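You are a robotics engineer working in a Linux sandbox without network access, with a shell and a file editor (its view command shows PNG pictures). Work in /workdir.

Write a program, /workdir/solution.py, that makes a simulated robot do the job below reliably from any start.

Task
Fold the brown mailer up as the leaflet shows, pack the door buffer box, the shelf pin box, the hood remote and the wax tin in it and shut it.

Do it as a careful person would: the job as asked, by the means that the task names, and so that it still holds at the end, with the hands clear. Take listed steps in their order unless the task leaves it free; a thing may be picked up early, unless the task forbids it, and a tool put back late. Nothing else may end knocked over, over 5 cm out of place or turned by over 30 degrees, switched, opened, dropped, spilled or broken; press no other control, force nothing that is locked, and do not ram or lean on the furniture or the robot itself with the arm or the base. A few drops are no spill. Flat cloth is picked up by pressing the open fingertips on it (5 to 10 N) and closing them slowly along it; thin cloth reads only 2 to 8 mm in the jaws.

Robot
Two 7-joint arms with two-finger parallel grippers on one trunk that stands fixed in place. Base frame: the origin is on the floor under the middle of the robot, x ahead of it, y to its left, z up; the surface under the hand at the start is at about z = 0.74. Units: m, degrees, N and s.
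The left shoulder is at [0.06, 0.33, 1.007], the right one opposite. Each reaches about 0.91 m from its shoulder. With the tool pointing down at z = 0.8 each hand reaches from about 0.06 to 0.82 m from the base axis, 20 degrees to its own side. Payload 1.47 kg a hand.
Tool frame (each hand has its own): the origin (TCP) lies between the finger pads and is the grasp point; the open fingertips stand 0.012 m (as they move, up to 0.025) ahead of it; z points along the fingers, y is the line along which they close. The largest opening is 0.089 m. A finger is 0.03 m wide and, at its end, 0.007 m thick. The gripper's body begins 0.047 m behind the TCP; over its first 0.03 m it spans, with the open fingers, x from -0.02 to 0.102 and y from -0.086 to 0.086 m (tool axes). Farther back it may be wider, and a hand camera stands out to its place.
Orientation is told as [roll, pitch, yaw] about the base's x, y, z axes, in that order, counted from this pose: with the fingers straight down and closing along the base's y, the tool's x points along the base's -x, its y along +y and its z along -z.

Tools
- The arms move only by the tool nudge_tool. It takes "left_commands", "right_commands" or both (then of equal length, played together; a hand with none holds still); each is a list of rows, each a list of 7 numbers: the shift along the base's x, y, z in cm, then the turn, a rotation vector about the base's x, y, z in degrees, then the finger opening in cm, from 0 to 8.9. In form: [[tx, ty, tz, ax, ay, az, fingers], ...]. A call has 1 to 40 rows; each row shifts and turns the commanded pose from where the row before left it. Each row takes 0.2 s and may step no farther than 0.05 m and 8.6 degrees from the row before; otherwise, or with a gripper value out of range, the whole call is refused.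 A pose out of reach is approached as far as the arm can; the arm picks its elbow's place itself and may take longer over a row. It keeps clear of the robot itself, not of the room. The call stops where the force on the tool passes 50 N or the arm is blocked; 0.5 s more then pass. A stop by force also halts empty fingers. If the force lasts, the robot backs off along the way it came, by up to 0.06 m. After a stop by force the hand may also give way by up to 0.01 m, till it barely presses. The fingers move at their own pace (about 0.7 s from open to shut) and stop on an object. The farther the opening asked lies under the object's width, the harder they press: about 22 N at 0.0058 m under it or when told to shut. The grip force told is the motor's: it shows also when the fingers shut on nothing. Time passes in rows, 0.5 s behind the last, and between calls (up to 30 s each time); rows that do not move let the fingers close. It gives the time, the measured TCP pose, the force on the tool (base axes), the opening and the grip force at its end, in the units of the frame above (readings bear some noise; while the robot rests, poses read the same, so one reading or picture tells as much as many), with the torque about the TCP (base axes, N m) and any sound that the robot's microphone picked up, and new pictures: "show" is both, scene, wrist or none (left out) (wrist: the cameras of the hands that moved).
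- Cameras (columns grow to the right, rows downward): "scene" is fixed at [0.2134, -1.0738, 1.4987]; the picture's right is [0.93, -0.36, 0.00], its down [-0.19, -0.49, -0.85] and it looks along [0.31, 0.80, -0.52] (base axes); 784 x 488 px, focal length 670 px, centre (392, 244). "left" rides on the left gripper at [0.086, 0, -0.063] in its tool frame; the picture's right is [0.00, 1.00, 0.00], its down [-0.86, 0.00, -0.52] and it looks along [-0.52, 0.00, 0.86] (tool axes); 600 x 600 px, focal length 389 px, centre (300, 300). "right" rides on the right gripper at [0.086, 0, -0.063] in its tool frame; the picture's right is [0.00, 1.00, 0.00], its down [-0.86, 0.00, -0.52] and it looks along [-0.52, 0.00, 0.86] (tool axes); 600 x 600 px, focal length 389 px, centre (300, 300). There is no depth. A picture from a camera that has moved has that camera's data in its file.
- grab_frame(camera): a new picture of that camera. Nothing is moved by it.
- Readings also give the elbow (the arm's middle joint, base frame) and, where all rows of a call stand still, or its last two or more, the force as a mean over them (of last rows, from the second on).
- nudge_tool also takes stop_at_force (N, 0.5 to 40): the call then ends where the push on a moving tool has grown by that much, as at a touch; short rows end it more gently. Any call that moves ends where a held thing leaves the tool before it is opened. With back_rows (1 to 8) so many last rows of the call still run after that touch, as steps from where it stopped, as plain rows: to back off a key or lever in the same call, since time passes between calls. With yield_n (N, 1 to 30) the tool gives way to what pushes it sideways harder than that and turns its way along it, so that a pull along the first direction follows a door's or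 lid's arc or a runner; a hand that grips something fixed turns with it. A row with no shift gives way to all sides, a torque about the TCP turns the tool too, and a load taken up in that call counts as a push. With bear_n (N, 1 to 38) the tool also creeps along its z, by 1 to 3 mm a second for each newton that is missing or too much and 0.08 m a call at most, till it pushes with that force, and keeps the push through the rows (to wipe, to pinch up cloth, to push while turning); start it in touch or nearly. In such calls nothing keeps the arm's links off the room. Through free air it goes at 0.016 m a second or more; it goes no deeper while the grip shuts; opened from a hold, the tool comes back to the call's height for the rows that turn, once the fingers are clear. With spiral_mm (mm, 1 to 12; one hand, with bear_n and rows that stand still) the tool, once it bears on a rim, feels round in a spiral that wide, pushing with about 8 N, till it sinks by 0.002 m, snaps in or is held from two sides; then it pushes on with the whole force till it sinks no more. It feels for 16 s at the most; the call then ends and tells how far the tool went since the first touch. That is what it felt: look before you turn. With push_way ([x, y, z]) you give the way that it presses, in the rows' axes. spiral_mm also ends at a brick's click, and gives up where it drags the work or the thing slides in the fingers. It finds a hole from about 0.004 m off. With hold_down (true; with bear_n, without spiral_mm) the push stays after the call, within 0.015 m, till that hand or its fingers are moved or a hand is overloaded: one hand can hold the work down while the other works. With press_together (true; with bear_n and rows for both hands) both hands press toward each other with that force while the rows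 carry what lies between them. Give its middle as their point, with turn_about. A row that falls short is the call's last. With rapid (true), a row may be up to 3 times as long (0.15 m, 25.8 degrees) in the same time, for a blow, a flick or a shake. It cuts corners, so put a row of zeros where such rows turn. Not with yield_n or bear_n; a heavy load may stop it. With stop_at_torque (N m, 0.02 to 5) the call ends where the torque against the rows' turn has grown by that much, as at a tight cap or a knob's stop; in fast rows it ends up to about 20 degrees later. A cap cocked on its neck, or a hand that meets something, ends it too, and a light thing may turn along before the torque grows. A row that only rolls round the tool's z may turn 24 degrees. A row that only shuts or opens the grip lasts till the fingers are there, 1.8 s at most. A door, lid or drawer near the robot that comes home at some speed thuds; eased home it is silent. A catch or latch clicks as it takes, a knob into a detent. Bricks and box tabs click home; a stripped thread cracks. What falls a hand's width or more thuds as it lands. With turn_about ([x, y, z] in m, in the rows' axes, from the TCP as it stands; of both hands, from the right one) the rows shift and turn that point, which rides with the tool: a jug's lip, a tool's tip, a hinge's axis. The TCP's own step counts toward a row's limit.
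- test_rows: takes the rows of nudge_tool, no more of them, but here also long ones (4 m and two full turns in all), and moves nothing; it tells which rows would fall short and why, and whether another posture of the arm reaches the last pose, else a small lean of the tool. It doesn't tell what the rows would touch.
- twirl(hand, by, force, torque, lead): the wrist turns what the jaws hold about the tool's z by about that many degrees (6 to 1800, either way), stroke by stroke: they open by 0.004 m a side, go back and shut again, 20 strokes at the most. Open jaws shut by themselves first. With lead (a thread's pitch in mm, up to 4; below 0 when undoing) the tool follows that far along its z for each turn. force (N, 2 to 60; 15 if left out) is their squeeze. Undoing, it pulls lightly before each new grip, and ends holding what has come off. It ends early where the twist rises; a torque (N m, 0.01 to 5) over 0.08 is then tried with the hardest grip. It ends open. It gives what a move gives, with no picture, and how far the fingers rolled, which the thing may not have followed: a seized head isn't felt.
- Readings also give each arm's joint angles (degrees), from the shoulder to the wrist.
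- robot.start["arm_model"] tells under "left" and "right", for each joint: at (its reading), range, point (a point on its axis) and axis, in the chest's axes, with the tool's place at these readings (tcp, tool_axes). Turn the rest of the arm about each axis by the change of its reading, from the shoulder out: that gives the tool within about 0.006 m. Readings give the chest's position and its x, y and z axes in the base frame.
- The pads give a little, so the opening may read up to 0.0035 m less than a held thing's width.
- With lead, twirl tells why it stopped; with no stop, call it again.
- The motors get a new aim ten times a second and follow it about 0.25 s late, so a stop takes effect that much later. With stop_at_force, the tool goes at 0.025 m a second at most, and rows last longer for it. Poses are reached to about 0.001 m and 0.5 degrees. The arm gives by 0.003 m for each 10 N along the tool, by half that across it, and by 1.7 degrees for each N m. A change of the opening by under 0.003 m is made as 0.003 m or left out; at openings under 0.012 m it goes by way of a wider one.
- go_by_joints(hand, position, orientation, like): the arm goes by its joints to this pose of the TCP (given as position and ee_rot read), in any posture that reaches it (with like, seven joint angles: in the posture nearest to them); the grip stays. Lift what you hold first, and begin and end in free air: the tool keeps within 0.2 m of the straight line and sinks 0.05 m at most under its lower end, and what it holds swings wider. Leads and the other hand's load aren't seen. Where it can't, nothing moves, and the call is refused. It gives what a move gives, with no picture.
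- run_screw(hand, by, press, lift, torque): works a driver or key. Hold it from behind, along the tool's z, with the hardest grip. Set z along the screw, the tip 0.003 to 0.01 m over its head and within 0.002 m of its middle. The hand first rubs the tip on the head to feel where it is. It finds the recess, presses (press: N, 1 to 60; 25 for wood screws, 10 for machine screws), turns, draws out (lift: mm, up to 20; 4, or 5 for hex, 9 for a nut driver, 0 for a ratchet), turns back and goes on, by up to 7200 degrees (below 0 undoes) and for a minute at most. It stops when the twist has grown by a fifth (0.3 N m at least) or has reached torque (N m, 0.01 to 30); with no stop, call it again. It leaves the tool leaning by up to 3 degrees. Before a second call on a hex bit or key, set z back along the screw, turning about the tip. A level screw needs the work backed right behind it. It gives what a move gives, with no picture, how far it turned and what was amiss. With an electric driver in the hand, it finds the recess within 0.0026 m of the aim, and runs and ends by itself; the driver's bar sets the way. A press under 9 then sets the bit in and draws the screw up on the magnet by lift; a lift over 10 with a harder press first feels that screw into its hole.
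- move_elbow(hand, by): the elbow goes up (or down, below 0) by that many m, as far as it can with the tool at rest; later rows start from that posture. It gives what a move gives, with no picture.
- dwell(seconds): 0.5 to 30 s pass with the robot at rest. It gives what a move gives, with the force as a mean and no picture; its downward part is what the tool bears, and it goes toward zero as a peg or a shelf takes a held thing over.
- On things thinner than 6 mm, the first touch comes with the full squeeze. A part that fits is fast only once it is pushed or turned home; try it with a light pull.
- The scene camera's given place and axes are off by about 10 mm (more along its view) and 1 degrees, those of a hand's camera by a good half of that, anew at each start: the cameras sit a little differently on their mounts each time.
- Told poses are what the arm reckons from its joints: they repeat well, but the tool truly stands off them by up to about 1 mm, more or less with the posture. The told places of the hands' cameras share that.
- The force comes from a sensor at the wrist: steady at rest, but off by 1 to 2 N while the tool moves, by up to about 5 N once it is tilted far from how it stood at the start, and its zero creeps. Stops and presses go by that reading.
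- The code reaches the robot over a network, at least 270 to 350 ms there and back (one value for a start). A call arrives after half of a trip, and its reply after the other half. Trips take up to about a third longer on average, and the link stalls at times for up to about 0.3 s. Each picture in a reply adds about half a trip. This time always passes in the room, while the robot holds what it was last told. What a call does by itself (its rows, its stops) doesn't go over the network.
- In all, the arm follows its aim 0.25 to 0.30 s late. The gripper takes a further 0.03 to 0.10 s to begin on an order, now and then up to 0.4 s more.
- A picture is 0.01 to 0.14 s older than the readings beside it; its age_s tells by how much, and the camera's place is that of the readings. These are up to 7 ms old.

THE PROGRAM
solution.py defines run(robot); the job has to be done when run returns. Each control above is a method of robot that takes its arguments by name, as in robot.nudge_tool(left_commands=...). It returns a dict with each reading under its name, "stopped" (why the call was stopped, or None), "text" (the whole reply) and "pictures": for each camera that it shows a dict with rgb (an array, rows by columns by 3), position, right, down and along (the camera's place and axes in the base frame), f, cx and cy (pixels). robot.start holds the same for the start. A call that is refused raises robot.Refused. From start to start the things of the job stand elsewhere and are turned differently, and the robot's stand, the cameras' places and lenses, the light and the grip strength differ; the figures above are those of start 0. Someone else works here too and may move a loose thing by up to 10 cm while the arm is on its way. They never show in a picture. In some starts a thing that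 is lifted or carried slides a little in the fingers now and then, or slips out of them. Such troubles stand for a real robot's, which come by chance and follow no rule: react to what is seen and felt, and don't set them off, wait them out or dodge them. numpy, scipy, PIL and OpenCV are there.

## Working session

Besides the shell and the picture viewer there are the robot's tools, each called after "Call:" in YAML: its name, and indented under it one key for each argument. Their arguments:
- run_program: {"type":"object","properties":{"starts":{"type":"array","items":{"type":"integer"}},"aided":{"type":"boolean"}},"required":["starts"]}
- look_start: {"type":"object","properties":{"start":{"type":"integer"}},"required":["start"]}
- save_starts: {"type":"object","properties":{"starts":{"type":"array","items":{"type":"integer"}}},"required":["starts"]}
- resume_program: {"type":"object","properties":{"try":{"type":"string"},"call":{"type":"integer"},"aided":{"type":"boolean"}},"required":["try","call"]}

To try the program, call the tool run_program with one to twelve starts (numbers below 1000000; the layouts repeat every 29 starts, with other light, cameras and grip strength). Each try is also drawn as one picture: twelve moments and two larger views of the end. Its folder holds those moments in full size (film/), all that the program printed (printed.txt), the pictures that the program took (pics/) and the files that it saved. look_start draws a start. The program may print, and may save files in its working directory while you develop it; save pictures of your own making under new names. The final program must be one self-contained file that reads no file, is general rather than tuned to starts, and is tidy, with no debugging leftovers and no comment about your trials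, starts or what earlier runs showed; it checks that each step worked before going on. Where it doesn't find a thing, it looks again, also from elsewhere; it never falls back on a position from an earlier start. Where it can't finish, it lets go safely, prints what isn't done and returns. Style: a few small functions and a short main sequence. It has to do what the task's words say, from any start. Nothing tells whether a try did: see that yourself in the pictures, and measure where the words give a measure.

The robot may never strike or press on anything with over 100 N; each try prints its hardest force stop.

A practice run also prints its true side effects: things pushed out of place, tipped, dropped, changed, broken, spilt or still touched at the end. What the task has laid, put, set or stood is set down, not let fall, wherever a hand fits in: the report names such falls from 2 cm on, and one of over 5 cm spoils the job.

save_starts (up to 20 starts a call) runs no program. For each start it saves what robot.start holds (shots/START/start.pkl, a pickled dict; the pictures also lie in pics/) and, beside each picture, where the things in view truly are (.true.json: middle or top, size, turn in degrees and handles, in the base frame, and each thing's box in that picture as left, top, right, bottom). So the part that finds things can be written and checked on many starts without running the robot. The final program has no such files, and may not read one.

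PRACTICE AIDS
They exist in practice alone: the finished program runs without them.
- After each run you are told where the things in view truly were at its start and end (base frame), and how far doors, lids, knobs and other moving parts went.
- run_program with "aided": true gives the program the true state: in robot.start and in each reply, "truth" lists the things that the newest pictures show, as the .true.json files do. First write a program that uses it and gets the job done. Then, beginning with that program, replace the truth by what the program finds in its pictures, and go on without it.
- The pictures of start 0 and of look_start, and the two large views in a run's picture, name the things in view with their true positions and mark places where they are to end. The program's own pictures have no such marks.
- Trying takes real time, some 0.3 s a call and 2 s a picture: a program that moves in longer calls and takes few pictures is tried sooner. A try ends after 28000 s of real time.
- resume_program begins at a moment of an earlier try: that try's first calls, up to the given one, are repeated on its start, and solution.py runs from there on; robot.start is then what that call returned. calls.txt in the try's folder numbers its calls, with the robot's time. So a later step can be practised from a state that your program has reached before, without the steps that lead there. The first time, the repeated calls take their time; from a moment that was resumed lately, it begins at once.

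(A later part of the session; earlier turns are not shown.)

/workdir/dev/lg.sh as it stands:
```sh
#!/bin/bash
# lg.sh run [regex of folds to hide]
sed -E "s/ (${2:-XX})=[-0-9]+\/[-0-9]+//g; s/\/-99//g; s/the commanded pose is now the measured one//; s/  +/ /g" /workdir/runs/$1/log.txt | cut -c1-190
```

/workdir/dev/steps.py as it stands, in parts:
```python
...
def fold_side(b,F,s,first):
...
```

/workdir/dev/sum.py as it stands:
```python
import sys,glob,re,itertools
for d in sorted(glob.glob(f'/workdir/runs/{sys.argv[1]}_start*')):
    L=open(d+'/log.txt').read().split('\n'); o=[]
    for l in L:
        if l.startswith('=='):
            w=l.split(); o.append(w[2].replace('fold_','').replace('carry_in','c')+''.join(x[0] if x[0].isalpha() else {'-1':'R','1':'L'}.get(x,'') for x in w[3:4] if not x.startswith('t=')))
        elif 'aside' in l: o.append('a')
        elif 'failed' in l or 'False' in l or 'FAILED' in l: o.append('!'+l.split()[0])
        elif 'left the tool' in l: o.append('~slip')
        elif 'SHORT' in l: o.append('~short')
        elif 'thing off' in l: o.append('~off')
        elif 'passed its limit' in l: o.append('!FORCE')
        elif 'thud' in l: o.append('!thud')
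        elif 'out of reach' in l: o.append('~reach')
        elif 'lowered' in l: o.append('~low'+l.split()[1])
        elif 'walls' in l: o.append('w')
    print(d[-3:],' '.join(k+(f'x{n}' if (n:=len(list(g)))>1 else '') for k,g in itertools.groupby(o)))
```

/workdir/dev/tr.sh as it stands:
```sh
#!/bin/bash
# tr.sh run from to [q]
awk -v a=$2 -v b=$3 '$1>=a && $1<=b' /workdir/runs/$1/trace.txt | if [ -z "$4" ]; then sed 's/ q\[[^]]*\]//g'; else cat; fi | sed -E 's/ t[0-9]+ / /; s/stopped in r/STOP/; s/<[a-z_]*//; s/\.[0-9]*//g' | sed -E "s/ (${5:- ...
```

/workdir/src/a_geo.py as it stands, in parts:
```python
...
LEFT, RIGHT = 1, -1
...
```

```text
start 739: the program ran to its end; ended at 1238 s after 488 calls; force stops 0; side effects: none; picture: runs/113_start739/film.png
truly, at the start (base frame, m): brown mailer middle [0.575, 0.009, 0.741], turned -73.0 degrees; door buffer box middle [0.695, -0.349, 0.748], turned 75.0 degrees; brown mailer inside top [0.578, 0.011, 0.743], turned -73.0 degrees; shelf pin box middle [0.583, 0.305, 0.749], turned -54.0 degrees; hood remote middle [0.804, -0.168, 0.748], turned 81.0 degrees; wax tin middle [0.742, 0.251, 0.749], turned 157.0 degrees; brown mailer left inner wall middle [0.516, 0.2, 0.741], turned to 0.0 degrees (shut 90.0, open 0.0); brown mailer left wall top middle [0.526, 0.167, 0.741], turned to 0.0 degrees (shut 90.0, open 0.0); brown mailer left outer wall middle [0.537, 0.134, 0.741], turned to -0.0 degrees (shut 90.0, open 0.0); brown mailer left front ear middle [0.454, 0.099, 0.741], turned to -0.0 degrees (shut 90.0, open 0.0); brown mailer right front ear middle [0.525, -0.132, 0.741], turned to -0.0 degrees (shut 90.0, open 0.0); brown mailer left back ear middle [0.624, 0.151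, 0.741], turned to 0.0 degrees (shut 90.0, open 0.0); brown mailer front wall middle [0.488, -0.017, 0.741], turned to 0.0 degrees (shut 90.0, open 0.0); brown mailer right outer wall middle [0.613, -0.115, 0.741], turned to -0.0 degrees (shut 90.0, open 0.0); brown mailer right wall top middle [0.623, -0.148, 0.741], turned to 0.0 degrees (shut 90.0, open 0.0); brown mailer right inner wall middle [0.633, -0.181, 0.741], turned to 0.0 degrees (shut 90.0, open 0.0)
truly, at the end (base frame, m): brown mailer right wall top middle [0.516, -0.099, 0.804], turned to 93.3 degrees (shut 90.0, open 0.0); brown mailer left wall top middle [0.515, 0.091, 0.804], turned to 91.9 degrees (shut 90.0, open 0.0); brown mailer right outer wall middle [0.516, -0.102, 0.773], turned to 89.6 degrees (shut 90.0, open 0.0); brown mailer right lid wing middle [0.517, -0.091, 0.779], turned to 89.0 degrees (shut 90.0, open 0.0); brown mailer left outer wall middle [0.515, 0.095, 0.773], turned to 89.6 degrees (shut 90.0, open 0.0); brown mailer left lid wing middle [0.516, 0.084, 0.779], turned to 89.0 degrees (shut 90.0, open 0.0); brown mailer right inner wall middle [0.516, -0.095, 0.773], turned to 86.0 degrees (shut 90.0, open 0.0); brown mailer left inner wall middle [0.515, 0.088, 0.773], turned to 87.4 degrees (shut 90.0, open 0.0); brown mailer lid middle [0.516, -0.004, 0.802], turned to 91.3 degrees (shut 90.0, open 0.0); brown mailer back wall middle [0.574, -0.004, 0.773], turned to 91.0 degrees (shut 90.0, open 0.0); brown mailer front wall middle [0.456, -0.004, 0.773], turned to 89.4 degrees (shut 90.0, open 0.0); brown mailer tuck flap middle [0.459, -0.004, 0.772], turned to 88.2 degrees (shut 90.0, open 0.0)
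truly, parts that move: brown mailer left inner wall turns from 90 (shut) to 0 (open) degrees: 0 at the start, 0 to 108 on the way, 87.4 at the end; brown mailer left wall top turns from 90 (shut) to 0 (open) degrees: 0 at the start, -0.6 to 98.9 on the way, 91.9 at the end; brown mailer left outer wall turns from 90 (shut) to 0 (open) degrees: -0 at the start, -0 to 90.4 on the way, 89.6 at the end; brown mailer left front ear turns from 90 (shut) to 0 (open) degrees: -0 at the start, -2.2 to 136.1 on the way, 89.5 at the end; brown mailer right front ear turns from 90 (shut) to 0 (open) degrees: -0 at the start, -2.2 to 137 on the way, 89.5 at the end; brown mailer left back ear turns from 90 (shut) to 0 (open) degrees: 0 at the start, -2.5 to 133.8 on the way, 89.5 at the end; brown mailer front wall turns from 90 (shut) to 0 (open) degrees: 0 at the start, 0 to 136 on the way, 89.4 at the end; brown mailer right outer wall turns from 90 (shut) to 0 (open) degrees: -0 at the start, -0.1 to 90.6 on the way, 89.6 at the end
DONE

start 740: the program ran to its end; ended at 1200 s after 467 calls; force stops 0; side effects: none; picture: runs/113_start740/film.png
truly, at the start (base frame, m): brown mailer middle [0.544, 0.028, 0.741], turned -92.0 degrees; door buffer box middle [0.768, -0.259, 0.748], turned 37.0 degrees; brown mailer inside top [0.548, 0.028, 0.743], turned -92.0 degrees; shelf pin box middle [0.66, 0.297, 0.749], turned -99.0 degrees; hood remote middle [0.787, -0.135, 0.748], turned 121.0 degrees; wax tin middle [0.789, 0.283, 0.749], turned -147.0 degrees; brown mailer right front ear middle [0.45, -0.09, 0.741], turned to -0.0 degrees (shut 90.0, open 0.0); brown mailer left inner wall middle [0.551, 0.227, 0.741], turned to 0.0 degrees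 (shut 90.0, open 0.0); brown mailer left wall top middle [0.55, 0.193, 0.741], turned to 0.0 degrees (shut 90.0, open 0.0); brown mailer right inner wall middle [0.537, -0.171, 0.741], turned to 0.0 degrees (shut 90.0, open 0.0); brown mailer left front ear middle [0.459, 0.152, 0.741], turned to -0.0 degrees (shut 90.0, open 0.0); brown mailer right wall top middle [0.538, -0.137, 0.741], turned to 0.0 degrees (shut 90.0, open 0.0); brown mailer right outer wall middle [0.539, -0.102, 0.741], turned to -0.0 degrees (shut 90.0, open 0.0); brown mailer left outer wall middle [0.549, 0.158, 0.741], turned to -0.0 degrees (shut 90.0, open 0.0); brown mailer front wall middle [0.454, 0.031, 0.741], turned to 0.0 degrees (shut 90.0, open 0.0); brown mailer left back ear middle [0.637, 0.146, 0.741], turned to 0.0 degrees (shut 90.0, open 0.0)
truly, at the end (base frame, m): brown mailer left wall top middle [0.495, 0.125, 0.804], turned to 92.0 degrees (shut 90.0, open 0.0); brown mailer right wall top middle [0.488, -0.065, 0.804], turned to 92.9 degrees (shut 90.0, open 0.0); brown mailer left outer wall middle [0.495, 0.129, 0.773], turned to 89.6 degrees (shut 90.0, open 0.0); brown mailer left lid wing middle [0.496, 0.118, 0.779], turned to 89.0 degrees (shut 90.0, open 0.0); brown mailer right outer wall middle [0.488, -0.068, 0.773], turned to 89.6 degrees (shut 90.0, open 0.0); brown mailer right lid wing middle [0.489, -0.057, 0.779], turned to 89.0 degrees (shut 90.0, open 0.0); brown mailer left inner wall middle [0.495, 0.122, 0.773], turned to 87.3 degrees (shut 90.0, open 0.0); brown mailer right inner wall middle [0.488, -0.061, 0.773], turned to 86.4 degrees (shut 90.0, open 0.0); brown mailer lid middle [0.492, 0.03, 0.802], turned to 91.2 degrees (shut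 90.0, open 0.0); brown mailer back wall middle [0.55, 0.028, 0.773], turned to 91.1 degrees (shut 90.0, open 0.0); brown mailer front wall middle [0.432, 0.032, 0.773], turned to 89.2 degrees (shut 90.0, open 0.0); brown mailer tuck flap middle [0.435, 0.032, 0.772], turned to 88.4 degrees (shut 90.0, open 0.0)
truly, parts that move: brown mailer right front ear turns from 90 (shut) to 0 (open) degrees: -0 at the start, -3.1 to 138.9 on the way, 89.5 at the end; brown mailer left inner wall turns from 90 (shut) to 0 (open) degrees: 0 at the start, 0 to 108.9 on the way, 87.3 at the end; brown mailer left wall top turns from 90 (shut) to 0 (open) degrees: 0 at the start, -0.8 to 98.2 on the way, 92 at the end; brown mailer right inner wall turns from 90 (shut) to 0 (open) degrees: 0 at the start, 0 to 107.2 on the way, 86.4 at the end; brown mailer left front ear turns from 90 (shut) to 0 (open) degrees: -0 at the start, -3.1 to 137.2 on the way, 89.5 at the end; brown mailer right wall top turns from 90 (shut) to 0 (open) degrees: 0 at the start, -0.7 to 99 on the way, 92.9 at the end; brown mailer right outer wall turns from 90 (shut) to 0 (open) degrees: -0 at the start, -0.2 to 90.4 on the way, 89.6 at the end; brown mailer left outer wall turns from 90 (shut) to 0 (open) degrees: -0 at the start, -0 to 90.4 on the way, 89.6 at the end
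DONE

start 741: the program ran to its end; ended at 1318 s after 521 calls; force stops 0; side effects: none; picture: runs/113_start741/film.png
truly, at the start (base frame, m): brown mailer middle [0.562, 0.023, 0.741], turned -72.0 degrees; door buffer box middle [0.764, -0.176, 0.748], turned 61.0 degrees; brown mailer inside top [0.566, 0.025, 0.743], turned -72.0 degrees; shelf pin box middle [0.61, 0.279, 0.749], turned -60.0 degrees; hood remote middle [0.669, -0.3, 0.748], turned 103.0 degrees; wax tin middle [0.808, 0.278, 0.749], turned -30.0 degrees; brown mailer right front ear middle [0.514, -0.119, 0.741], turned to -0.0 degrees (shut 90.0, open 0.0); brown mailer left inner wall middle [0.501, 0.213, 0.741], turned to 0.0 degrees (shut 90.0, open 0.0); brown mailer left wall top middle [0.511, 0.18, 0.741], turned to 0.0 degrees (shut 90.0, open 0.0); brown mailer left front ear middle [0.44, 0.112, 0.741], turned to -0.0 degrees (shut 90.0, open 0.0); brown mailer left outer wall middle [0.522, 0.147, 0.741], turned to -0.0 degrees (shut 90.0, open 0.0); brown mailer right wall top middle [0.612, -0.133, 0.741], turned to 0.0 degrees (shut 90.0, open 0.0); brown mailer front wall middle [0.476, -0.004, 0.741], turned to 0.0 degrees (shut 90.0, open 0.0); brown mailer right inner wall middle [0.623, -0.166, 0.741], turned to 0.0 degrees (shut 90.0, open 0.0); brown mailer right outer wall middle [0.602, -0.1, 0.741], turned to -0.0 degrees (shut 90.0, open 0.0); brown mailer left back ear middle [0.61, 0.166, 0.741], turned to 0.0 degrees (shut 90.0, open 0.0)
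truly, at the end (base frame, m): brown mailer right wall top middle [0.517, -0.098, 0.804], turned to 93.0 degrees (shut 90.0, open 0.0); brown mailer left wall top middle [0.513, 0.092, 0.805], turned to 87.9 degrees (shut 90.0, open 0.0); brown mailer right outer wall middle [0.517, -0.102, 0.773], turned to 89.6 degrees (shut 90.0, open 0.0); brown mailer right lid wing middle [0.518, -0.09, 0.779], turned to 89.0 degrees (shut 90.0, open 0.0); brown mailer left outer wall middle [0.513, 0.095, 0.773], turned to 89.6 degrees (shut 90.0, open 0.0); brown mailer left lid wing middle [0.514, 0.084, 0.779], turned to 89.1 degrees (shut 90.0, open 0.0); brown mailer right inner wall middle [0.517, -0.094, 0.773], turned to 86.4 degrees (shut 90.0, open 0.0); brown mailer left inner wall middle [0.513, 0.088, 0.774], turned to 91.5 degrees (shut 90.0, open 0.0); brown mailer lid middle [0.516, -0.003, 0.802], turned to 91.2 degrees (shut 90.0, open 0.0); brown mailer back wall middle [0.574, -0.002, 0.773], turned to 91.1 degrees (shut 90.0, open 0.0); brown mailer front wall middle [0.456, -0.004, 0.773], turned to 89.3 degrees (shut 90.0, open 0.0); brown mailer tuck flap middle [0.459, -0.004, 0.772], turned to 88.3 degrees (shut 90.0, open 0.0)
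truly, parts that move: brown mailer right front ear turns from 90 (shut) to 0 (open) degrees: -0 at the start, -1.7 to 136.9 on the way, 89.5 at the end; brown mailer left inner wall turns from 90 (shut) to 0 (open) degrees: 0 at the start, 0 to 107.9 on the way, 91.5 at the end; brown mailer left wall top turns from 90 (shut) to 0 (open) degrees: 0 at the start, -0.1 to 98.2 on the way, 87.9 at the end; brown mailer left front ear turns from 90 (shut) to 0 (open) degrees: -0 at the start, -1.7 to 136 on the way, 89.5 at the end; brown mailer left outer wall turns from 90 (shut) to 0 (open) degrees: -0 at the start, -0 to 90.4 on the way, 89.6 at the end; brown mailer right wall top turns from 90 (shut) to 0 (open) degrees: 0 at the start, -0.6 to 99 on the way, 93 at the end; brown mailer front wall turns from 90 (shut) to 0 (open) degrees: 0 at the start, 0 to 135.6 on the way, 89.3 at the end; brown mailer right inner wall turns from 90 (shut) to 0 (open) degrees: 0 at the start, 0 to 109.1 on the way, 86.4 at the end
DONE

start 742: the program ran to its end; ended at 1319 s after 494 calls; force stops 0; side effects: none; picture: runs/113_start742/film.png
truly, at the start (base frame, m): brown mailer middle [0.547, -0.216, 0.741], turned -76.0 degrees; door buffer box middle [0.802, -0.386, 0.748], turned 34.0 degrees; brown mailer inside top [0.551, -0.215, 0.743], turned -76.0 degrees; shelf pin box middle [0.544, 0.235, 0.749], turned 167.0 degrees; hood remote middle [0.62, -0.505, 0.748], turned 174.0 degrees; wax tin middle [0.713, 0.024, 0.749], turned 47.0 degrees; brown mailer left inner wall middle [0.499, -0.022, 0.741], turned to 0.0 degrees (shut 90.0, open 0.0); brown mailer right front ear middle [0.49, -0.355, 0.741], turned to -0.0 degrees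 (shut 90.0, open 0.0); brown mailer left wall top middle [0.508, -0.056, 0.741], turned to 0.0 degrees (shut 90.0, open 0.0); brown mailer left outer wall middle [0.516, -0.089, 0.741], turned to -0.0 degrees (shut 90.0, open 0.0); brown mailer right inner wall middle [0.595, -0.409, 0.741], turned to 0.0 degrees (shut 90.0, open 0.0); brown mailer left back ear middle [0.605, -0.077, 0.741], turned to 0.0 degrees (shut 90.0, open 0.0); brown mailer right wall top middle [0.587, -0.376, 0.741], turned to 0.0 degrees (shut 90.0, open 0.0); brown mailer right outer wall middle [0.578, -0.342, 0.741], turned to -0.0 degrees (shut 90.0, open 0.0); brown mailer left front ear middle [0.432, -0.119, 0.741], turned to -0.0 degrees (shut 90.0, open 0.0); brown mailer left lid wing middle [0.696, -0.065, 0.741], turned to 0.0 degrees (shut 90.0, open 0.0)
truly, at the end (base frame, m): brown mailer left wall top middle [0.492, 0.029, 0.804], turned to 91.4 degrees (shut 90.0, open 0.0); brown mailer right wall top middle [0.486, -0.162, 0.804], turned to 93.0 degrees (shut 90.0, open 0.0); brown mailer left outer wall middle [0.492, 0.032, 0.773], turned to 89.6 degrees (shut 90.0, open 0.0); brown mailer left lid wing middle [0.492, 0.021, 0.779], turned to 89.0 degrees (shut 90.0, open 0.0); brown mailer right outer wall middle [0.486, -0.165, 0.773], turned to 89.6 degrees (shut 90.0, open 0.0); brown mailer right lid wing middle [0.487, -0.154, 0.779], turned to 89.0 degrees (shut 90.0, open 0.0); brown mailer left inner wall middle [0.491, 0.025, 0.773], turned to 87.9 degrees (shut 90.0, open 0.0); brown mailer right inner wall middle [0.486, -0.158, 0.773], turned to 86.4 degrees (shut 90.0, open 0.0); brown mailer lid middle [0.489, -0.066, 0.802], turned to 91.4 degrees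 (shut 90.0, open 0.0); brown mailer back wall middle [0.547, -0.068, 0.773], turned to 90.9 degrees (shut 90.0, open 0.0); brown mailer front wall middle [0.429, -0.065, 0.773], turned to 89.4 degrees (shut 90.0, open 0.0); brown mailer tuck flap middle [0.432, -0.065, 0.772], turned to 88.2 degrees (shut 90.0, open 0.0)
truly, parts that move: brown mailer left inner wall turns from 90 (shut) to 0 (open) degrees: 0 at the start, 0 to 109.1 on the way, 87.9 at the end; brown mailer right front ear turns from 90 (shut) to 0 (open) degrees: -0 at the start, -1.3 to 135 on the way, 89.5 at the end; brown mailer left wall top turns from 90 (shut) to 0 (open) degrees: 0 at the start, -0.8 to 98.2 on the way, 91.4 at the end; brown mailer left outer wall turns from 90 (shut) to 0 (open) degrees: -0 at the start, -0 to 90.4 on the way, 89.6 at the end; brown mailer right inner wall turns from 90 (shut) to 0 (open) degrees: 0 at the start, 0 to 108 on the way, 86.4 at the end; brown mailer left back ear turns from 90 (shut) to 0 (open) degrees: 0 at the start, -2.4 to 134.4 on the way, 89.5 at the end; brown mailer right wall top turns from 90 (shut) to 0 (open) degrees: 0 at the start, -0.7 to 98.2 on the way, 93 at the end; brown mailer right outer wall turns from 90 (shut) to 0 (open) degrees: -0 at the start, -0.1 to 90.4 on the way, 89.6 at the end
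DONE

start 743: the program ran to its end; ended at 1310 s after 499 calls; force stops 0; side effects: none; picture: runs/113_start743/film.png
truly, at the start (base frame, m): brown mailer middle [0.571, -0.023, 0.741], turned -108.0 degrees; door buffer box middle [0.865, -0.226, 0.748], turned -99.0 degrees; brown mailer inside top [0.575, -0.024, 0.743], turned -108.0 degrees; shelf pin box middle [0.531, 0.276, 0.749], turned 168.0 degrees; hood remote middle [0.458, -0.359, 0.748], turned -60.0 degrees; wax tin middle [0.804, 0.167, 0.749], turned -153.0 degrees; brown mailer left front ear middle [0.525, 0.12, 0.741], turned to -0.0 degrees (shut 90.0, open 0.0); brown mailer front wall middle [0.485, 0.005, 0.741], turned to 0.0 degrees (shut 90.0, open 0.0); brown mailer right inner wall middle [0.508, -0.212, 0.741], turned to 0.0 degrees (shut 90.0, open 0.0); brown mailer left outer wall middle [0.612, 0.1, 0.741], turned to -0.0 degrees (shut 90.0, open 0.0); brown mailer left wall top middle [0.623, 0.133, 0.741], turned to 0.0 degrees (shut 90.0, open 0.0); brown mailer right wall top middle [0.519, -0.18, 0.741], turned to 0.0 degrees (shut 90.0, open 0.0); brown mailer right front ear middle [0.448, -0.11, 0.741], turned to -0.0 degrees (shut 90.0, open 0.0); brown mailer left inner wall middle [0.634, 0.166, 0.741], turned to 0.0 degrees (shut 90.0, open 0.0); brown mailer right outer wall middle [0.53, -0.146, 0.741], turned to -0.0 degrees (shut 90.0, open 0.0); brown mailer right back ear middle [0.617, -0.166, 0.741], turned to 0.0 degrees (shut 90.0, open 0.0)
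truly, at the end (base frame, m): brown mailer left wall top middle [0.493, 0.071, 0.804], turned to 91.0 degrees (shut 90.0, open 0.0); brown mailer right wall top middle [0.484, -0.119, 0.804], turned to 93.1 degrees (shut 90.0, open 0.0); brown mailer left outer wall middle [0.493, 0.075, 0.773], turned to 89.6 degrees (shut 90.0, open 0.0); brown mailer left lid wing middle [0.494, 0.064, 0.779], turned to 89.1 degrees (shut 90.0, open 0.0); brown mailer right outer wall middle [0.484, -0.122, 0.773], turned to 89.6 degrees (shut 90.0, open 0.0); brown mailer right lid wing middle [0.485, -0.111, 0.779], turned to 89.0 degrees (shut 90.0, open 0.0); brown mailer left inner wall middle [0.493, 0.068, 0.773], turned to 88.3 degrees (shut 90.0, open 0.0); brown mailer right inner wall middle [0.484, -0.115, 0.773], turned to 86.2 degrees (shut 90.0, open 0.0); brown mailer lid middle [0.489, -0.024, 0.802], turned to 91.3 degrees (shut 90.0, open 0.0); brown mailer back wall middle [0.547, -0.027, 0.773], turned to 91.0 degrees (shut 90.0, open 0.0); brown mailer front wall middle [0.429, -0.021, 0.773], turned to 89.3 degrees (shut 90.0, open 0.0); brown mailer tuck flap middle [0.432, -0.021, 0.772], turned to 88.3 degrees (shut 90.0, open 0.0)
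truly, parts that move: brown mailer left front ear turns from 90 (shut) to 0 (open) degrees: -0 at the start, -2.7 to 136.7 on the way, 89.5 at the end; brown mailer front wall turns from 90 (shut) to 0 (open) degrees: 0 at the start, 0 to 136.2 on the way, 89.3 at the end; brown mailer right inner wall turns from 90 (shut) to 0 (open) degrees: 0 at the start, 0 to 109 on the way, 86.2 at the end; brown mailer left outer wall turns from 90 (shut) to 0 (open) degrees: -0 at the start, -0.1 to 90.4 on the way, 89.6 at the end; brown mailer left wall top turns from 90 (shut) to 0 (open) degrees: 0 at the start, -0.8 to 98.2 on the way, 91 at the end; brown mailer right wall top turns from 90 (shut) to 0 (open) degrees: 0 at the start, -0.5 to 99 on the way, 93.1 at the end; brown mailer right front ear turns from 90 (shut) to 0 (open) degrees: -0 at the start, -2.7 to 134.2 on the way, 89.5 at the end; brown mailer left inner wall turns from 90 (shut) to 0 (open) degrees: 0 at the start, 0 to 108.2 on the way, 88.3 at the end
DONE

start 744: the program ran to its end; ended at 1220 s after 476 calls; force stops 0; side effects: none; picture: runs/113_start744/film.png
truly, at the start (base frame, m): brown mailer middle [0.516, 0.009, 0.741], turned -106.0 degrees; door buffer box middle [0.564, -0.283, 0.748], turned -31.0 degrees; brown mailer inside top [0.52, 0.008, 0.743], turned -106.0 degrees; shelf pin box middle [0.519, 0.371, 0.749], turned -179.0 degrees; hood remote middle [0.833, -0.191, 0.748], turned -49.0 degrees; wax tin middle [0.588, 0.299, 0.749], turned 160.0 degrees; brown mailer left inner wall middle [0.57, 0.201, 0.741], turned to 0.0 degrees (shut 90.0, open 0.0); brown mailer left wall top middle [0.561, 0.168, 0.741], turned to 0.0 degrees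 (shut 90.0, open 0.0); brown mailer left outer wall middle [0.551, 0.135, 0.741], turned to -0.0 degrees (shut 90.0, open 0.0); brown mailer right inner wall middle [0.463, -0.182, 0.741], turned to 0.0 degrees (shut 90.0, open 0.0); brown mailer right wall top middle [0.472, -0.149, 0.741], turned to 0.0 degrees (shut 90.0, open 0.0); brown mailer left front ear middle [0.463, 0.15, 0.741], turned to -0.0 degrees (shut 90.0, open 0.0); brown mailer right outer wall middle [0.481, -0.116, 0.741], turned to -0.0 degrees (shut 90.0, open 0.0); brown mailer left back ear middle [0.635, 0.102, 0.741], turned to 0.0 degrees (shut 90.0, open 0.0); brown mailer right front ear middle [0.398, -0.083, 0.741], turned to -0.0 degrees (shut 90.0, open 0.0); brown mailer right back ear middle [0.57, -0.131, 0.741], turned to 0.0 degrees (shut 90.0, open 0.0)
truly, at the end (base frame, m): brown mailer right wall top middle [0.492, -0.087, 0.804], turned to 93.0 degrees (shut 90.0, open 0.0); brown mailer left wall top middle [0.496, 0.103, 0.805], turned to 86.6 degrees (shut 90.0, open 0.0); brown mailer right outer wall middle [0.492, -0.091, 0.773], turned to 89.6 degrees (shut 90.0, open 0.0); brown mailer right lid wing middle [0.493, -0.079, 0.779], turned to 89.0 degrees (shut 90.0, open 0.0); brown mailer left outer wall middle [0.496, 0.106, 0.773], turned to 89.6 degrees (shut 90.0, open 0.0); brown mailer left lid wing middle [0.497, 0.095, 0.779], turned to 89.1 degrees (shut 90.0, open 0.0); brown mailer right inner wall middle [0.492, -0.083, 0.773], turned to 86.4 degrees (shut 90.0, open 0.0); brown mailer left inner wall middle [0.496, 0.099, 0.774], turned to 92.7 degrees (shut 90.0, open 0.0); brown mailer lid middle [0.495, 0.008, 0.802], turned to 91.4 degrees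 (shut 90.0, open 0.0); brown mailer back wall middle [0.553, 0.007, 0.773], turned to 90.9 degrees (shut 90.0, open 0.0); brown mailer front wall middle [0.435, 0.009, 0.773], turned to 89.4 degrees (shut 90.0, open 0.0); brown mailer tuck flap middle [0.438, 0.009, 0.772], turned to 88.2 degrees (shut 90.0, open 0.0)
truly, parts that move: brown mailer left inner wall turns from 90 (shut) to 0 (open) degrees: 0 at the start, -0.4 to 108.9 on the way, 92.7 at the end; brown mailer left wall top turns from 90 (shut) to 0 (open) degrees: 0 at the start, -0.8 to 98.3 on the way, 86.6 at the end; brown mailer left outer wall turns from 90 (shut) to 0 (open) degrees: -0 at the start, -0 to 90.4 on the way, 89.6 at the end; brown mailer right inner wall turns from 90 (shut) to 0 (open) degrees: 0 at the start, 0 to 109.3 on the way, 86.4 at the end; brown mailer right wall top turns from 90 (shut) to 0 (open) degrees: 0 at the start, -0.9 to 99 on the way, 93 at the end; brown mailer left front ear turns from 90 (shut) to 0 (open) degrees: -0 at the start, -2.1 to 137.6 on the way, 89.5 at the end; brown mailer right outer wall turns from 90 (shut) to 0 (open) degrees: -0 at the start, -0.1 to 91 on the way, 89.6 at the end; brown mailer left back ear turns from 90 (shut) to 0 (open) degrees: 0 at the start, -1.9 to 133.4 on the way, 89.5 at the end
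DONE

start 747: the program ran to its end; ended at 1153 s after 444 calls; force stops 0; side effects: none; picture: runs/113_start747/film.png
truly, at the start (base frame, m): brown mailer middle [0.552, 0.024, 0.741], turned -120.0 degrees; door buffer box middle [0.594, -0.321, 0.748], turned -137.0 degrees; brown mailer inside top [0.556, 0.022, 0.743], turned -120.0 degrees; shelf pin box middle [0.571, 0.294, 0.749], turned 60.0 degrees; hood remote middle [0.703, -0.27, 0.748], turned 128.0 degrees; wax tin middle [0.712, 0.267, 0.749], turned -151.0 degrees; brown mailer left front ear middle [0.536, 0.174, 0.741], turned to -0.0 degrees (shut 90.0, open 0.0); brown mailer front wall middle [0.474, 0.07, 0.741], turned to 0.0 degrees (shut 90.0, open 0.0); brown mailer left wall top middle [0.635, 0.167, 0.741], turned to 0.0 degrees (shut 90.0, open 0.0); brown mailer left outer wall middle [0.617, 0.137, 0.741], turned to -0.0 degrees (shut 90.0, open 0.0); brown mailer left inner wall middle [0.652, 0.197, 0.741], turned to 0.0 degrees (shut 90.0, open 0.0); brown mailer left back ear middle [0.69, 0.085, 0.741], turned to 0.0 degrees (shut 90.0, open 0.0); brown mailer right front ear middle [0.414, -0.036, 0.741], turned to -0.0 degrees (shut 90.0, open 0.0); brown mailer back wall middle [0.631, -0.021, 0.741], turned to -0.0 degrees (shut 90.0, open 0.0); brown mailer right outer wall middle [0.487, -0.088, 0.741], turned to -0.0 degrees (shut 90.0, open 0.0)
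truly, at the end (base frame, m): brown mailer left wall top middle [0.49, 0.122, 0.804], turned to 92.8 degrees (shut 90.0, open 0.0); brown mailer right wall top middle [0.486, -0.068, 0.804], turned to 93.0 degrees (shut 90.0, open 0.0); brown mailer left outer wall middle [0.49, 0.126, 0.773], turned to 89.6 degrees (shut 90.0, open 0.0); brown mailer left lid wing middle [0.491, 0.115, 0.779], turned to 89.0 degrees (shut 90.0, open 0.0); brown mailer right outer wall middle [0.486, -0.071, 0.773], turned to 89.6 degrees (shut 90.0, open 0.0); brown mailer right lid wing middle [0.487, -0.06, 0.779], turned to 89.0 degrees (shut 90.0, open 0.0); brown mailer left inner wall middle [0.49, 0.119, 0.773], turned to 86.6 degrees (shut 90.0, open 0.0); brown mailer right inner wall middle [0.486, -0.064, 0.773], turned to 86.4 degrees (shut 90.0, open 0.0); brown mailer lid middle [0.489, 0.027, 0.802], turned to 91.3 degrees (shut 90.0, open 0.0); brown mailer back wall middle [0.546, 0.026, 0.773], turned to 91.0 degrees (shut 90.0, open 0.0); brown mailer front wall middle [0.429, 0.029, 0.773], turned to 89.3 degrees (shut 90.0, open 0.0); brown mailer tuck flap middle [0.432, 0.028, 0.772], turned to 88.3 degrees (shut 90.0, open 0.0)
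truly, parts that move: brown mailer left front ear turns from 90 (shut) to 0 (open) degrees: -0 at the start, -1.3 to 136.3 on the way, 89.5 at the end; brown mailer front wall turns from 90 (shut) to 0 (open) degrees: 0 at the start, 0 to 135.1 on the way, 89.3 at the end; brown mailer left wall top turns from 90 (shut) to 0 (open) degrees: 0 at the start, -0.6 to 98.8 on the way, 92.8 at the end; brown mailer left outer wall turns from 90 (shut) to 0 (open) degrees: -0 at the start, -0 to 90.4 on the way, 89.6 at the end; brown mailer left inner wall turns from 90 (shut) to 0 (open) degrees: 0 at the start, 0 to 108.3 on the way, 86.6 at the end; brown mailer left back ear turns from 90 (shut) to 0 (open) degrees: 0 at the start, -2.1 to 133.6 on the way, 89.5 at the end; brown mailer right front ear turns from 90 (shut) to 0 (open) degrees: -0 at the start, -1.3 to 135.7 on the way, 89.5 at the end; brown mailer back wall turns from 90 (shut) to 0 (open) degrees: -0 at the start, -0 to 91.2 on the way, 91 at the end
DONE

start 748: the program ran to its end; ended at 1271 s after 492 calls; force stops 0; side effects: none; picture: runs/113_start748/film.png
truly, at the start (base frame, m): brown mailer middle [0.543, 0.103, 0.741], turned -79.0 degrees; door buffer box middle [0.524, -0.201, 0.748], turned -140.0 degrees; brown mailer inside top [0.547, 0.104, 0.743], turned -79.0 degrees; shelf pin box middle [0.624, 0.334, 0.749], turned 20.0 degrees; hood remote middle [0.763, -0.087, 0.748], turned -176.0 degrees; wax tin middle [0.784, 0.283, 0.749], turned -162.0 degrees; brown mailer left wall top middle [0.513, 0.265, 0.741], turned to 0.0 degrees (shut 90.0, open 0.0); brown mailer left outer wall middle [0.519, 0.231, 0.741], turned to -0.0 degrees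 (shut 90.0, open 0.0); brown mailer left front ear middle [0.433, 0.206, 0.741], turned to -0.0 degrees (shut 90.0, open 0.0); brown mailer left inner wall middle [0.506, 0.299, 0.741], turned to 0.0 degrees (shut 90.0, open 0.0); brown mailer left back ear middle [0.608, 0.238, 0.741], turned to 0.0 degrees (shut 90.0, open 0.0); brown mailer front wall middle [0.454, 0.086, 0.741], turned to 0.0 degrees (shut 90.0, open 0.0); brown mailer right front ear middle [0.477, -0.033, 0.741], turned to -0.0 degrees (shut 90.0, open 0.0); brown mailer right inner wall middle [0.579, -0.093, 0.741], turned to 0.0 degrees (shut 90.0, open 0.0); brown mailer right wall top middle [0.573, -0.059, 0.741], turned to 0.0 degrees (shut 90.0, open 0.0); brown mailer back wall middle [0.632, 0.119, 0.741], turned to -0.0 degrees (shut 90.0, open 0.0)
truly, at the end (base frame, m): brown mailer right wall top middle [0.487, -0.047, 0.804], turned to 93.5 degrees (shut 90.0, open 0.0); brown mailer left wall top middle [0.486, 0.143, 0.804], turned to 92.8 degrees (shut 90.0, open 0.0); brown mailer right outer wall middle [0.487, -0.051, 0.773], turned to 89.6 degrees (shut 90.0, open 0.0); brown mailer right lid wing middle [0.487, -0.039, 0.779], turned to 89.0 degrees (shut 90.0, open 0.0); brown mailer left outer wall middle [0.486, 0.147, 0.773], turned to 89.6 degrees (shut 90.0, open 0.0); brown mailer left lid wing middle [0.487, 0.135, 0.779], turned to 89.0 degrees (shut 90.0, open 0.0); brown mailer right inner wall middle [0.487, -0.043, 0.773], turned to 85.9 degrees (shut 90.0, open 0.0); brown mailer left inner wall middle [0.486, 0.139, 0.773], turned to 86.5 degrees (shut 90.0, open 0.0); brown mailer lid middle [0.487, 0.048, 0.802], turned to 91.3 degrees (shut 90.0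, open 0.0); brown mailer back wall middle [0.545, 0.048, 0.773], turned to 91.0 degrees (shut 90.0, open 0.0); brown mailer front wall middle [0.427, 0.048, 0.773], turned to 89.3 degrees (shut 90.0, open 0.0); brown mailer tuck flap middle [0.43, 0.048, 0.772], turned to 88.3 degrees (shut 90.0, open 0.0)
truly, parts that move: brown mailer left wall top turns from 90 (shut) to 0 (open) degrees: 0 at the start, -0.7 to 98.3 on the way, 92.8 at the end; brown mailer left outer wall turns from 90 (shut) to 0 (open) degrees: -0 at the start, -0.1 to 90.4 on the way, 89.6 at the end; brown mailer left front ear turns from 90 (shut) to 0 (open) degrees: -0 at the start, -1.3 to 135.1 on the way, 89.5 at the end; brown mailer left inner wall turns from 90 (shut) to 0 (open) degrees: 0 at the start, 0 to 107.8 on the way, 86.5 at the end; brown mailer left back ear turns from 90 (shut) to 0 (open) degrees: 0 at the start, -2.3 to 135.1 on the way, 89.5 at the end; brown mailer front wall turns from 90 (shut) to 0 (open) degrees: 0 at the start, 0 to 135.2 on the way, 89.3 at the end; brown mailer right front ear turns from 90 (shut) to 0 (open) degrees: -0 at the start, -1.3 to 135.6 on the way, 89.5 at the end; brown mailer right inner wall turns from 90 (shut) to 0 (open) degrees: 0 at the start, 0 to 108.7 on the way, 85.9 at the end
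DONE

start 749: the program ran to its end; ended at 1363 s after 426 calls; force stops 1, the hardest at 50 N; side effects: wb buffers on the floor; wb remote on the floor; wb remote was dropped, not set down; hood remote was let fall 72 cm into its place; picture: runs/113_start749/film.png
truly, at the start (base frame, m): brown mailer middle [0.568, -0.081, 0.741], turned -83.0 degrees; door buffer box middle [0.777, -0.347, 0.748], turned 133.0 degrees; brown mailer inside top [0.572, -0.081, 0.743], turned -83.0 degrees; shelf pin box middle [0.437, 0.276, 0.749], turned -94.0 degrees; hood remote middle [0.681, -0.356, 0.748], turned -42.0 degrees; wax tin middle [0.772, 0.178, 0.749], turned -81.0 degrees; brown mailer left front ear middle [0.465, 0.029, 0.741], turned to -0.0 degrees (shut 90.0, open 0.0); brown mailer left inner wall middle [0.544, 0.117, 0.741], turned to 0.0 degrees (shut 90.0, open 0.0); brown mailer left wall top middle [0.548, 0.083, 0.741], turned to 0.0 degrees (shut 90.0, open 0.0); brown mailer left outer wall middle [0.553, 0.048, 0.741], turned to -0.0 degrees (shut 90.0, open 0.0); brown mailer front wall middle [0.478, -0.092, 0.741], turned to 0.0 degrees (shut 90.0, open 0.0); brown mailer left back ear middle [0.642, 0.05, 0.741], turned to 0.0 degrees (shut 90.0, open 0.0); brown mailer right front ear middle [0.494, -0.212, 0.741], turned to -0.0 degrees (shut 90.0, open 0.0); brown mailer back wall middle [0.658, -0.07, 0.741], turned to -0.0 degrees (shut 90.0, open 0.0); brown mailer left lid wing middle [0.734, 0.05, 0.741], turned to 0.0 degrees (shut 90.0, open 0.0); brown mailer right outer wall middle [0.583, -0.21, 0.741], turned to -0.0 degrees (shut 90.0, open 0.0)
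truly, at the end (base frame, m): brown mailer middle [0.521, -0.203, 0.741], turned -92.0 degrees; brown mailer inside top [0.525, -0.203, 0.743], turned -92.0 degrees; shelf pin box middle [0.436, 0.322, 0.749], turned -94.0 degrees; wax tin middle [0.697, 0.187, 0.749], turned -81.0 degrees; brown mailer left lid wing middle [0.557, -0.102, 0.857], turned to 48.9 degrees (shut 90.0, open 0.0); brown mailer left inner wall middle [0.529, -0.02, 0.791], turned to 23.5 degrees (shut 90.0, open 0.0); brown mailer right lid wing middle [0.566, -0.316, 0.861], turned to -1.3 degrees (shut 90.0, open 0.0); brown mailer left wall top middle [0.528, -0.044, 0.767], turned to 1.2 degrees (shut 90.0, open 0.0); brown mailer tuck flap middle [0.552, -0.205, 0.944], turned to -0.5 degrees (shut 90.0, open 0.0); brown mailer left back ear middle [0.56, -0.105, 0.773], turned to 78.6 degrees (shut 90.0, open 0.0); brown mailer left outer wall middle [0.526, -0.076, 0.754], turned to 22.7 degrees (shut 90.0, open 0.0); brown mailer left front ear middle [0.492, -0.104, 0.772], turned to 83.1 degrees (shut 90.0, open 0.0); brown mailer right wall top middle [0.517, -0.298, 0.804], turned to 93.9 degrees (shut 90.0, open 0.0); brown mailer lid middle [0.57, -0.205, 0.861], turned to 14.7 degrees (shut 90.0, open 0.0); brown mailer right outer wall middle [0.517, -0.302, 0.773], turned to 89.6 degrees (shut 90.0, open 0.0); brown mailer right inner wall middle [0.517, -0.295, 0.773], turned to 85.5 degrees (shut 90.0, open 0.0)
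truly, parts that move: brown mailer left front ear turns from 90 (shut) to 0 (open) degrees: -0 at the start, -2.8 to 135.9 on the way, 83.1 at the end; brown mailer left inner wall turns from 90 (shut) to 0 (open) degrees: 0 at the start, 0 to 51.8 on the way, 23.5 at the end; brown mailer left wall top turns from 90 (shut) to 0 (open) degrees: 0 at the start, -0.6 to 14.9 on the way, 1.2 at the end; brown mailer left outer wall turns from 90 (shut) to 0 (open) degrees: -0 at the start, -0.1 to 33.5 on the way, 22.7 at the end; brown mailer front wall turns from 90 (shut) to 0 (open) degrees: 0 at the start, 0 to 136.4 on the way, 90.2 at the end; brown mailer left back ear turns from 90 (shut) to 0 (open) degrees: 0 at the start, 0 to 133.9 on the way, 78.6 at the end; brown mailer right front ear turns from 90 (shut) to 0 (open) degrees: -0 at the start, -2.8 to 134.7 on the way, 89.5 at the end; brown mailer back wall turns from 90 (shut) to 0 (open) degrees: -0 at the start, -0 to 87.7 on the way, 87.7 at the end
FAILED
```

```bash
cd /workdir && cp dev/final_v3.py solution.py; python3 dev/sum.py 113
```

```text
736 drag ax2 dragx2 front lift_back back earsR earsL sideR wx6 sideL ~shortx2 ch cd cs ~low-4.4 cw shut_lid wingx2 crease_tuck lead_lid_down press_lid
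737 drag a drag a front lift_back back earsR earsL sideR wx6 sideL ch cd cs ~low-5.5 cw shut_lid wingx2 crease_tuck lead_lid_down press_lid
738 drag a drag front lift_back back earsR earsL sideR wx6 sideL ~shortx2 ch cd ~slip cd cs ~low-5.1 cw shut_lid wingx2 crease_tuck lead_lid_down press_lid
739 ~offx2 drag ax3 drag front lift_back back earsR earsL sideR wx5 sideL ch cd cs ~low-5.2 cw shut_lid wingx2 crease_tuck lead_lid_down press_lid
740 ~off drag ax3 front lift_back back earsR earsL sideR wx6 sideL ~shortx2 ch cd cs ~low-4.6 cw shut_lid wingx2 crease_tuck lead_lid_down ~slip press_lid
741 drag a ~offx2 a ~slip drag front lift_back back earsR earsL sideR wx4 sideL ~shortx2 ch cd ~offx2 cs ~low-6.4 cw a cw ~slip cw shut_lid wingx2 crease_tuck lead_lid_down press_lid
742 drag ax3 drag front lift_back back earsR earsL sideR wx6 sideL ch cd cs ~low-5.4 cw shut_lid wingx2 crease_tuck lead_lid_down press_lid
743 ~off drag ax4 drag front lift_back back earsR earsL sideR wx6 sideL ~shortx2 ch cd cs ~low-4.8 cw shut_lid wingx2 crease_tuck lead_lid_down press_lid
744 drag ax2 ~slip a drag front lift_back back earsR earsL sideR wx5 sideL ~shortx2 ch cd cs ~low-5.6 cw shut_lid wing ~slip wing crease_tuck lead_lid_down press_lid
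747 drag a drag front lift_back back earsR earsL sideR wx5 sideL ch cd cs ~low-6.3 cw shut_lid wingx2 crease_tuck lead_lid_down press_lid
748 drag ax3 front lift_back !pry lift_back back earsR earsL sideR wx6 sideL ~shortx2 ch cd cs ~low-6.0 cw shut_lid wingx2 crease_tuck lead_lid_down press_lid
749 ~off drag ax3 front lift_backx2 back earsR earsL sideR wx3 sideL !FORCE !iron pull_outRx3 ~off pull_outR ~off a pull_outR !thud ~reach ~short ~reach ~short ~reach ~shortx2 ~reach ~shortx2 ~off ~reach ~shortx2 ~off ~reach ~shortx2 ~off ~reach ~shortx2 ~off ~reach ~shortx2 ~off !FAILED
```

```bash
cd /workdir
dev/lg.sh 113_start749 'feL|feR|beL|beR' | awk '/fold_side -1/{p=1} p' | head -48 | cut -c1-170; n=$(grep "fold_side 1" runs/113_start749/log.txt | awk '{print $2}'); dev/tr.sh 113_start749 $n $((n+34)) "" 'feL|feR|beL|beR|oR|toR|iR'
```

```text
== 188 fold_side -1 t=450
 walls 82/61 79/80 [-0. 1.7]
 walls 85/61 86/86 [-0. 1.4]
 walls 85/61 85/86 [-0. 1.4]
 >235 heard: click, click
 roll_in True
#254 F(506.3,-58.9,-1.5) 0.92 err[1.3 1.1 0.5] f=87/88 b=89/87 l=11 oR=90/90 toR=91/93 iR=90
== 254 fold_side 1 t=625
 >279 stopped in row 33 (right hand): the force on the tool passed its limit at 50 N (the readings are from after the stop); the commanded pose is now the m
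 iron failed
#293 F(522.4,-201.9,-2.1) 0.71 err[ 1.4 1.1 -0.1] f=91/90 b=88/88 l=15/15 oL=23 toL=2 iL=25 oR=90/90 toR=91/94 iR=90/86
== 293 pull_out -1 t=718
 not seen door buffer box [0.587, -0.358, 0.748]
#313 F(523.1,-202.2,-2.1) 0.94 err[2.1 0.8 0.2] f=90 b=88/88 l=15 wiL=0/49 oL=23/23 toL=-1/1 iL=26/24 oR=91/90 toR=93/94 iR=90
== 313 pull_out -1 t=802
 not seen door buffer box [0.588, -0.412, 0.748]
#333 F(523.2,-202.5,-2.1) 0.93 err[2.2 0.5 0.3] f=90 b=88/88 l=15 wiL=0/49 oL=23/23 toL=-3/1 iL=27/24 oR=90/90 toR=96/94 iR=91
== 333 pull_out -1 t=886
 not seen door buffer box [0.587, -0.452, 0.748]
 not seen door buffer box [0.587, -0.452, 0.748]
 not seen hood remote [0.681, -0.356, 0.748]
 thing off wax tin F(700.7,188.0,0.0) [3.7 1. 0. ] 2
#358 F(523.0,-202.3,-2.1) 0.94 err[2. 0.7 0.3] f=90 b=88/88 l=15 wiL=0/49 oL=23/23 toL=-4/1 iL=28/24 oR=91/90 toR=97/94 iR=90
== 358 pull_out -1 t=1021
 not seen hood remote [0.681, -0.356, 0.748]
 not seen door buffer box [0.587, -0.46, 0.748]
 not seen door buffer box [0.587, -0.46, 0.748]
 not seen hood remote [0.681, -0.356, 0.748]
 thing off wax tin F(700.7,188.0,0.0) [3.7 1. 0. ] 2
#382 F(523.1,-202.5,-2.1) 0.95 err[2.1 0.5 0.2] f=90 b=88/88 l=15 wiL=0/49 oL=23/23 toL=-6/1 iL=29/24 oR=90/90 toR=97/94 iR=89
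#389 aside door buffer box F(587.0,-459.0,138.0) [ 707. -427.]
== 398 pull_out -1 t=1174
 >404 heard: thud
 >407 right hand out of reach, approached as far as the arm can: row 2 (row 2: the arm is stretched; short by 0.015 m and 0.0 degrees)
 SHORT 407 right [ -2.6 6.1 -12.9] [-0.1 -0.3 -0. ] [ 0.5 -0.7 0. ] [-24. 71. 3. 21. 17. 104. 72.]
 >408 right hand out of reach, approached as far as the arm can: row 1 (row 1: the arm is stretched; short by 0.023 m and 0.0 degrees)
 SHORT 408 right [ -1.5 0.5 -22.3] [-0. -0.1 -0. ] [ 0.7 -0.9 -0.1] [-24. 68. 5. 24. 15. 104. 72.]
 >409 right hand out of reach, approached as far as the arm can: row 1 (row 1: the arm is stretched; short by 0.019 m and 0.0 degrees)
 SHORT 409 left [-25. -61.1 -56.8] [ 0. -0. -0.1] [-1.3 -1. 0. ] [ 43. 15. -14. 93. 4. 72. 118.]
 SHORT 409 right [ 123.2 -390.1 -161.2] [23.6 7.7 -2.1] [ 0.4 -1. -0.1] [-24. 70. 6. 19. 14. 106. 73.]
 not seen door buffer box [0.594, -0.404, 0.008]
 not seen shelf pin box [0.436, 0.322, 0.749]
 not seen wax tin [0.697, 0.187, 0.749]
 not seen hood remote [0.71, -0.643, 0.008]
 >412 right hand out of reach, approached as far as the arm can: row 1 (row 1: the arm is stretched; short by 0.024 m and 0.0 degrees)
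 SHORT 412 left [ -84.9 -117.2 -31.7] [ 0. 0. 89.9] [-1. -0.5 0. ] [ 43. 15. -14. 93. 4. 72. 118.]
 SHORT 412 right [ 60.6 -334.2 -125.4] [ 12.2 24.6 -90.8] [ 0.7 -1.1 0. ] [-25. 67. 10. 24. 11. 105. 74.]
 not seen door buffer box [0.594, -0.404, 0.008]
255 travel |L [-14 255 105] F[-0 -0 -0] w30 |R [-14 -254 105] F[0 -0 0] w30 T[-1 -1] 0 f=88
256 come_down |R [-5 -95 80] F[0 -0 0] w0 T[3 4] 2 l=13 f=88 b=87
257 touch |R [-5 -94 72] F[0 -0 -0] w0 T[3 4] 2 l=13 f=88 b=87
258 touch STOP |R [-5 -95 65] F[0 -0 0] w0 T[3 4] 2 l=13 f=88 b=87
259 bear |R [-4 -94 65] F[1 -0 24] w0 T[4 4] 2 l=13 f=88 b=87
260 come_down |L [-0 140 43] F[-4 0 23] w0 |r [-4 -94 65] F[2 0 23] w0 T[4 4] 2 f=88 b=85
261 push_ears_in |L [-8 144 28] F[-0 -0 0] w0 |r [-4 -96 65] F[-1 -5 24] w0 T[21 -0] -7 f=88 b=85
262 come_down |L [0 205 28] F[-0 -0 0] w60 |r [-4 -96 65] F[-0 -5 25] w0 T[21 -0] -7 f=88 b=86
263 touch |L [0 205 9] F[-0 -0 -0] w60 |r [-4 -96 65] F[-0 -5 24] w0 T[21 -0] -7 f=88 b=86
264 touch STOP |L [0 205 3] F[-0 -0 0] w60 |r [-4 -96 65] F[-0 -5 24] w0 T[21 -0] -7 f=88 b=86
265 pry |L [0 205 3] F[-1 -0 3] w60 |r [-4 -96 65] F[-0 -4 24] w0 T[21 -0] -7 f=88 b=86
266 pry |L [0 203 2] F[-2 8 3] w62 |r [-4 -96 65] F[-0 -5 24] w0 T[21 -0] -7 f=88 b=86
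267 pry |L [1 203 2] F[-2 11 4] w62 |r [-4 -96 65] F[-0 -5 24] w0 T[21 -0] -7 f=88 b=86
268 pry |L [0 203 7] F[-0 10 0] w62 |r [-4 -96 65] F[-1 -5 24] w0 T[21 -0] -7 f=88 b=86
269 pry |L [0 201 16] F[-0 9 1] w62 |r [-4 -96 65] F[-0 -5 24] w0 T[21 -0] -7 iL=6 toL=6 f=88 b=86
270 pry |L [0 199 24] F[-2 9 1] w62 |r [-4 -96 65] F[-0 -5 24] w0 T[21 -0] -7 iL=10 toL=9 f=88 b=86
271 pry |L [0 196 32] F[-2 8 1] w62 |r [-4 -96 65] F[-0 -5 24] w0 T[21 -0] -7 iL=13 toL=13 f=88 b=86
272 pry |L [0 193 39] F[-3 8 3] w62 |r [-4 -96 65] F[-0 -5 24] w0 T[21 -0] -7 iL=18 toL=15 f=88 b=86
273 pry |L [0 188 45] F[-2 7 3] w62 |r [-4 -96 65] F[-0 -4 24] w0 T[21 -0] -7 iL=24 toL=15 f=88 b=86
274 pry |L [-0 182 51] F[-4 7 4] w62 |r [-4 -96 65] F[-0 -5 24] w0 T[21 -0] -7 iL=33 toL=14 f=88 b=86
275 pry |L [0 175 58] F[-3 4 4] w61 |r [-4 -96 65] F[-0 -5 24] w0 T[21 -0] -7 iL=41 toL=14 f=88 b=86
276 pry |L [0 168 62] F[-4 4 5] w62 |r [-4 -96 65] F[0 -5 24] w0 T[21 -0] -7 iL=52 toL=11 f=88 b=86
277 pry |L [0 173 65] F[-0 -0 0] w60 |r [-4 -96 65] F[-0 -5 24] w0 T[21 -0] -7 iL=22 f=88 b=86
278 raise_flap |L [-4 204 11] F[-0 -0 0] w60 |r [-4 -96 65] F[-0 -4 25] w0 T[21 -0] -7 iL=22 f=88 b=86
279 raise_flap STOP |L [-2 64 110] F[-1 -0 -0] w26 T[16 -142] -3 f=87 iL=24 l=14 wiL=49 b=87 oL=34
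280 bear |R [-9 -105 8] F[-0 -2 6] w0 T[16 -142] -3 f=88 iL=24 b=87 oL=31 l=14 wiL=49
281 raise_flap |L [-6 197 78] F[-1 -0 0] w0 |r [-7 -104 8] F[-3 -4 24] w0 T[16 -141] -3 f=90 b=87 oL=18 l=14 wiL=49
282 iron_top |L [-6 197 78] F[-1 0 0] w0 |r [-7 -104 8] F[-3 -4 23] w0 T[16 -141] -3 f=90 b=87 oL=18 l=14 wiL=49
283 iron_top |L [-5 92 66] F[-1 -0 -0] w0 |r [-6 -104 8] F[-3 -4 23] w0 T[16 -141] -3 f=90 iL=24 b=87 oL=18 l=14 wiL=49
284 iron_top |L [-9 92 54] F[-0 -0 0] w0 |r [-6 -104 8] F[-2 -4 22] w0 T[16 -141] -3 f=90 iL=24 b=87 oL=18 l=14 wiL=49
285 iron_top |L [-5 93 64] F[-0 -0 -0] w0 |r [-6 -104 8] F[-2 -4 22] w0 T[16 -141] -3 f=90 iL=24 b=87 oL=19 l=14 wiL=49
286 let_up |L [-5 93 65] F[-0 -0 -0] w0 |r [-6 -104 8] F[-2 -4 22] w0 T[16 -141] -3 f=90 iL=24 b=87 oL=19 l=14 wiL=49
287 let_up |L [-4 94 123] F[-0 -0 0] w0 |r [-6 -104 8] F[-3 -5 24] w0 T[16 -141] -3 f=90 b=87 oL=20 iL=24 l=14 wiL=49
288 let_up |R [-3 -101 12] F[0 -0 -0] w0 T[16 -140] -3 f=90 b=88 oL=22 iL=24 l=14 wiL=49
```

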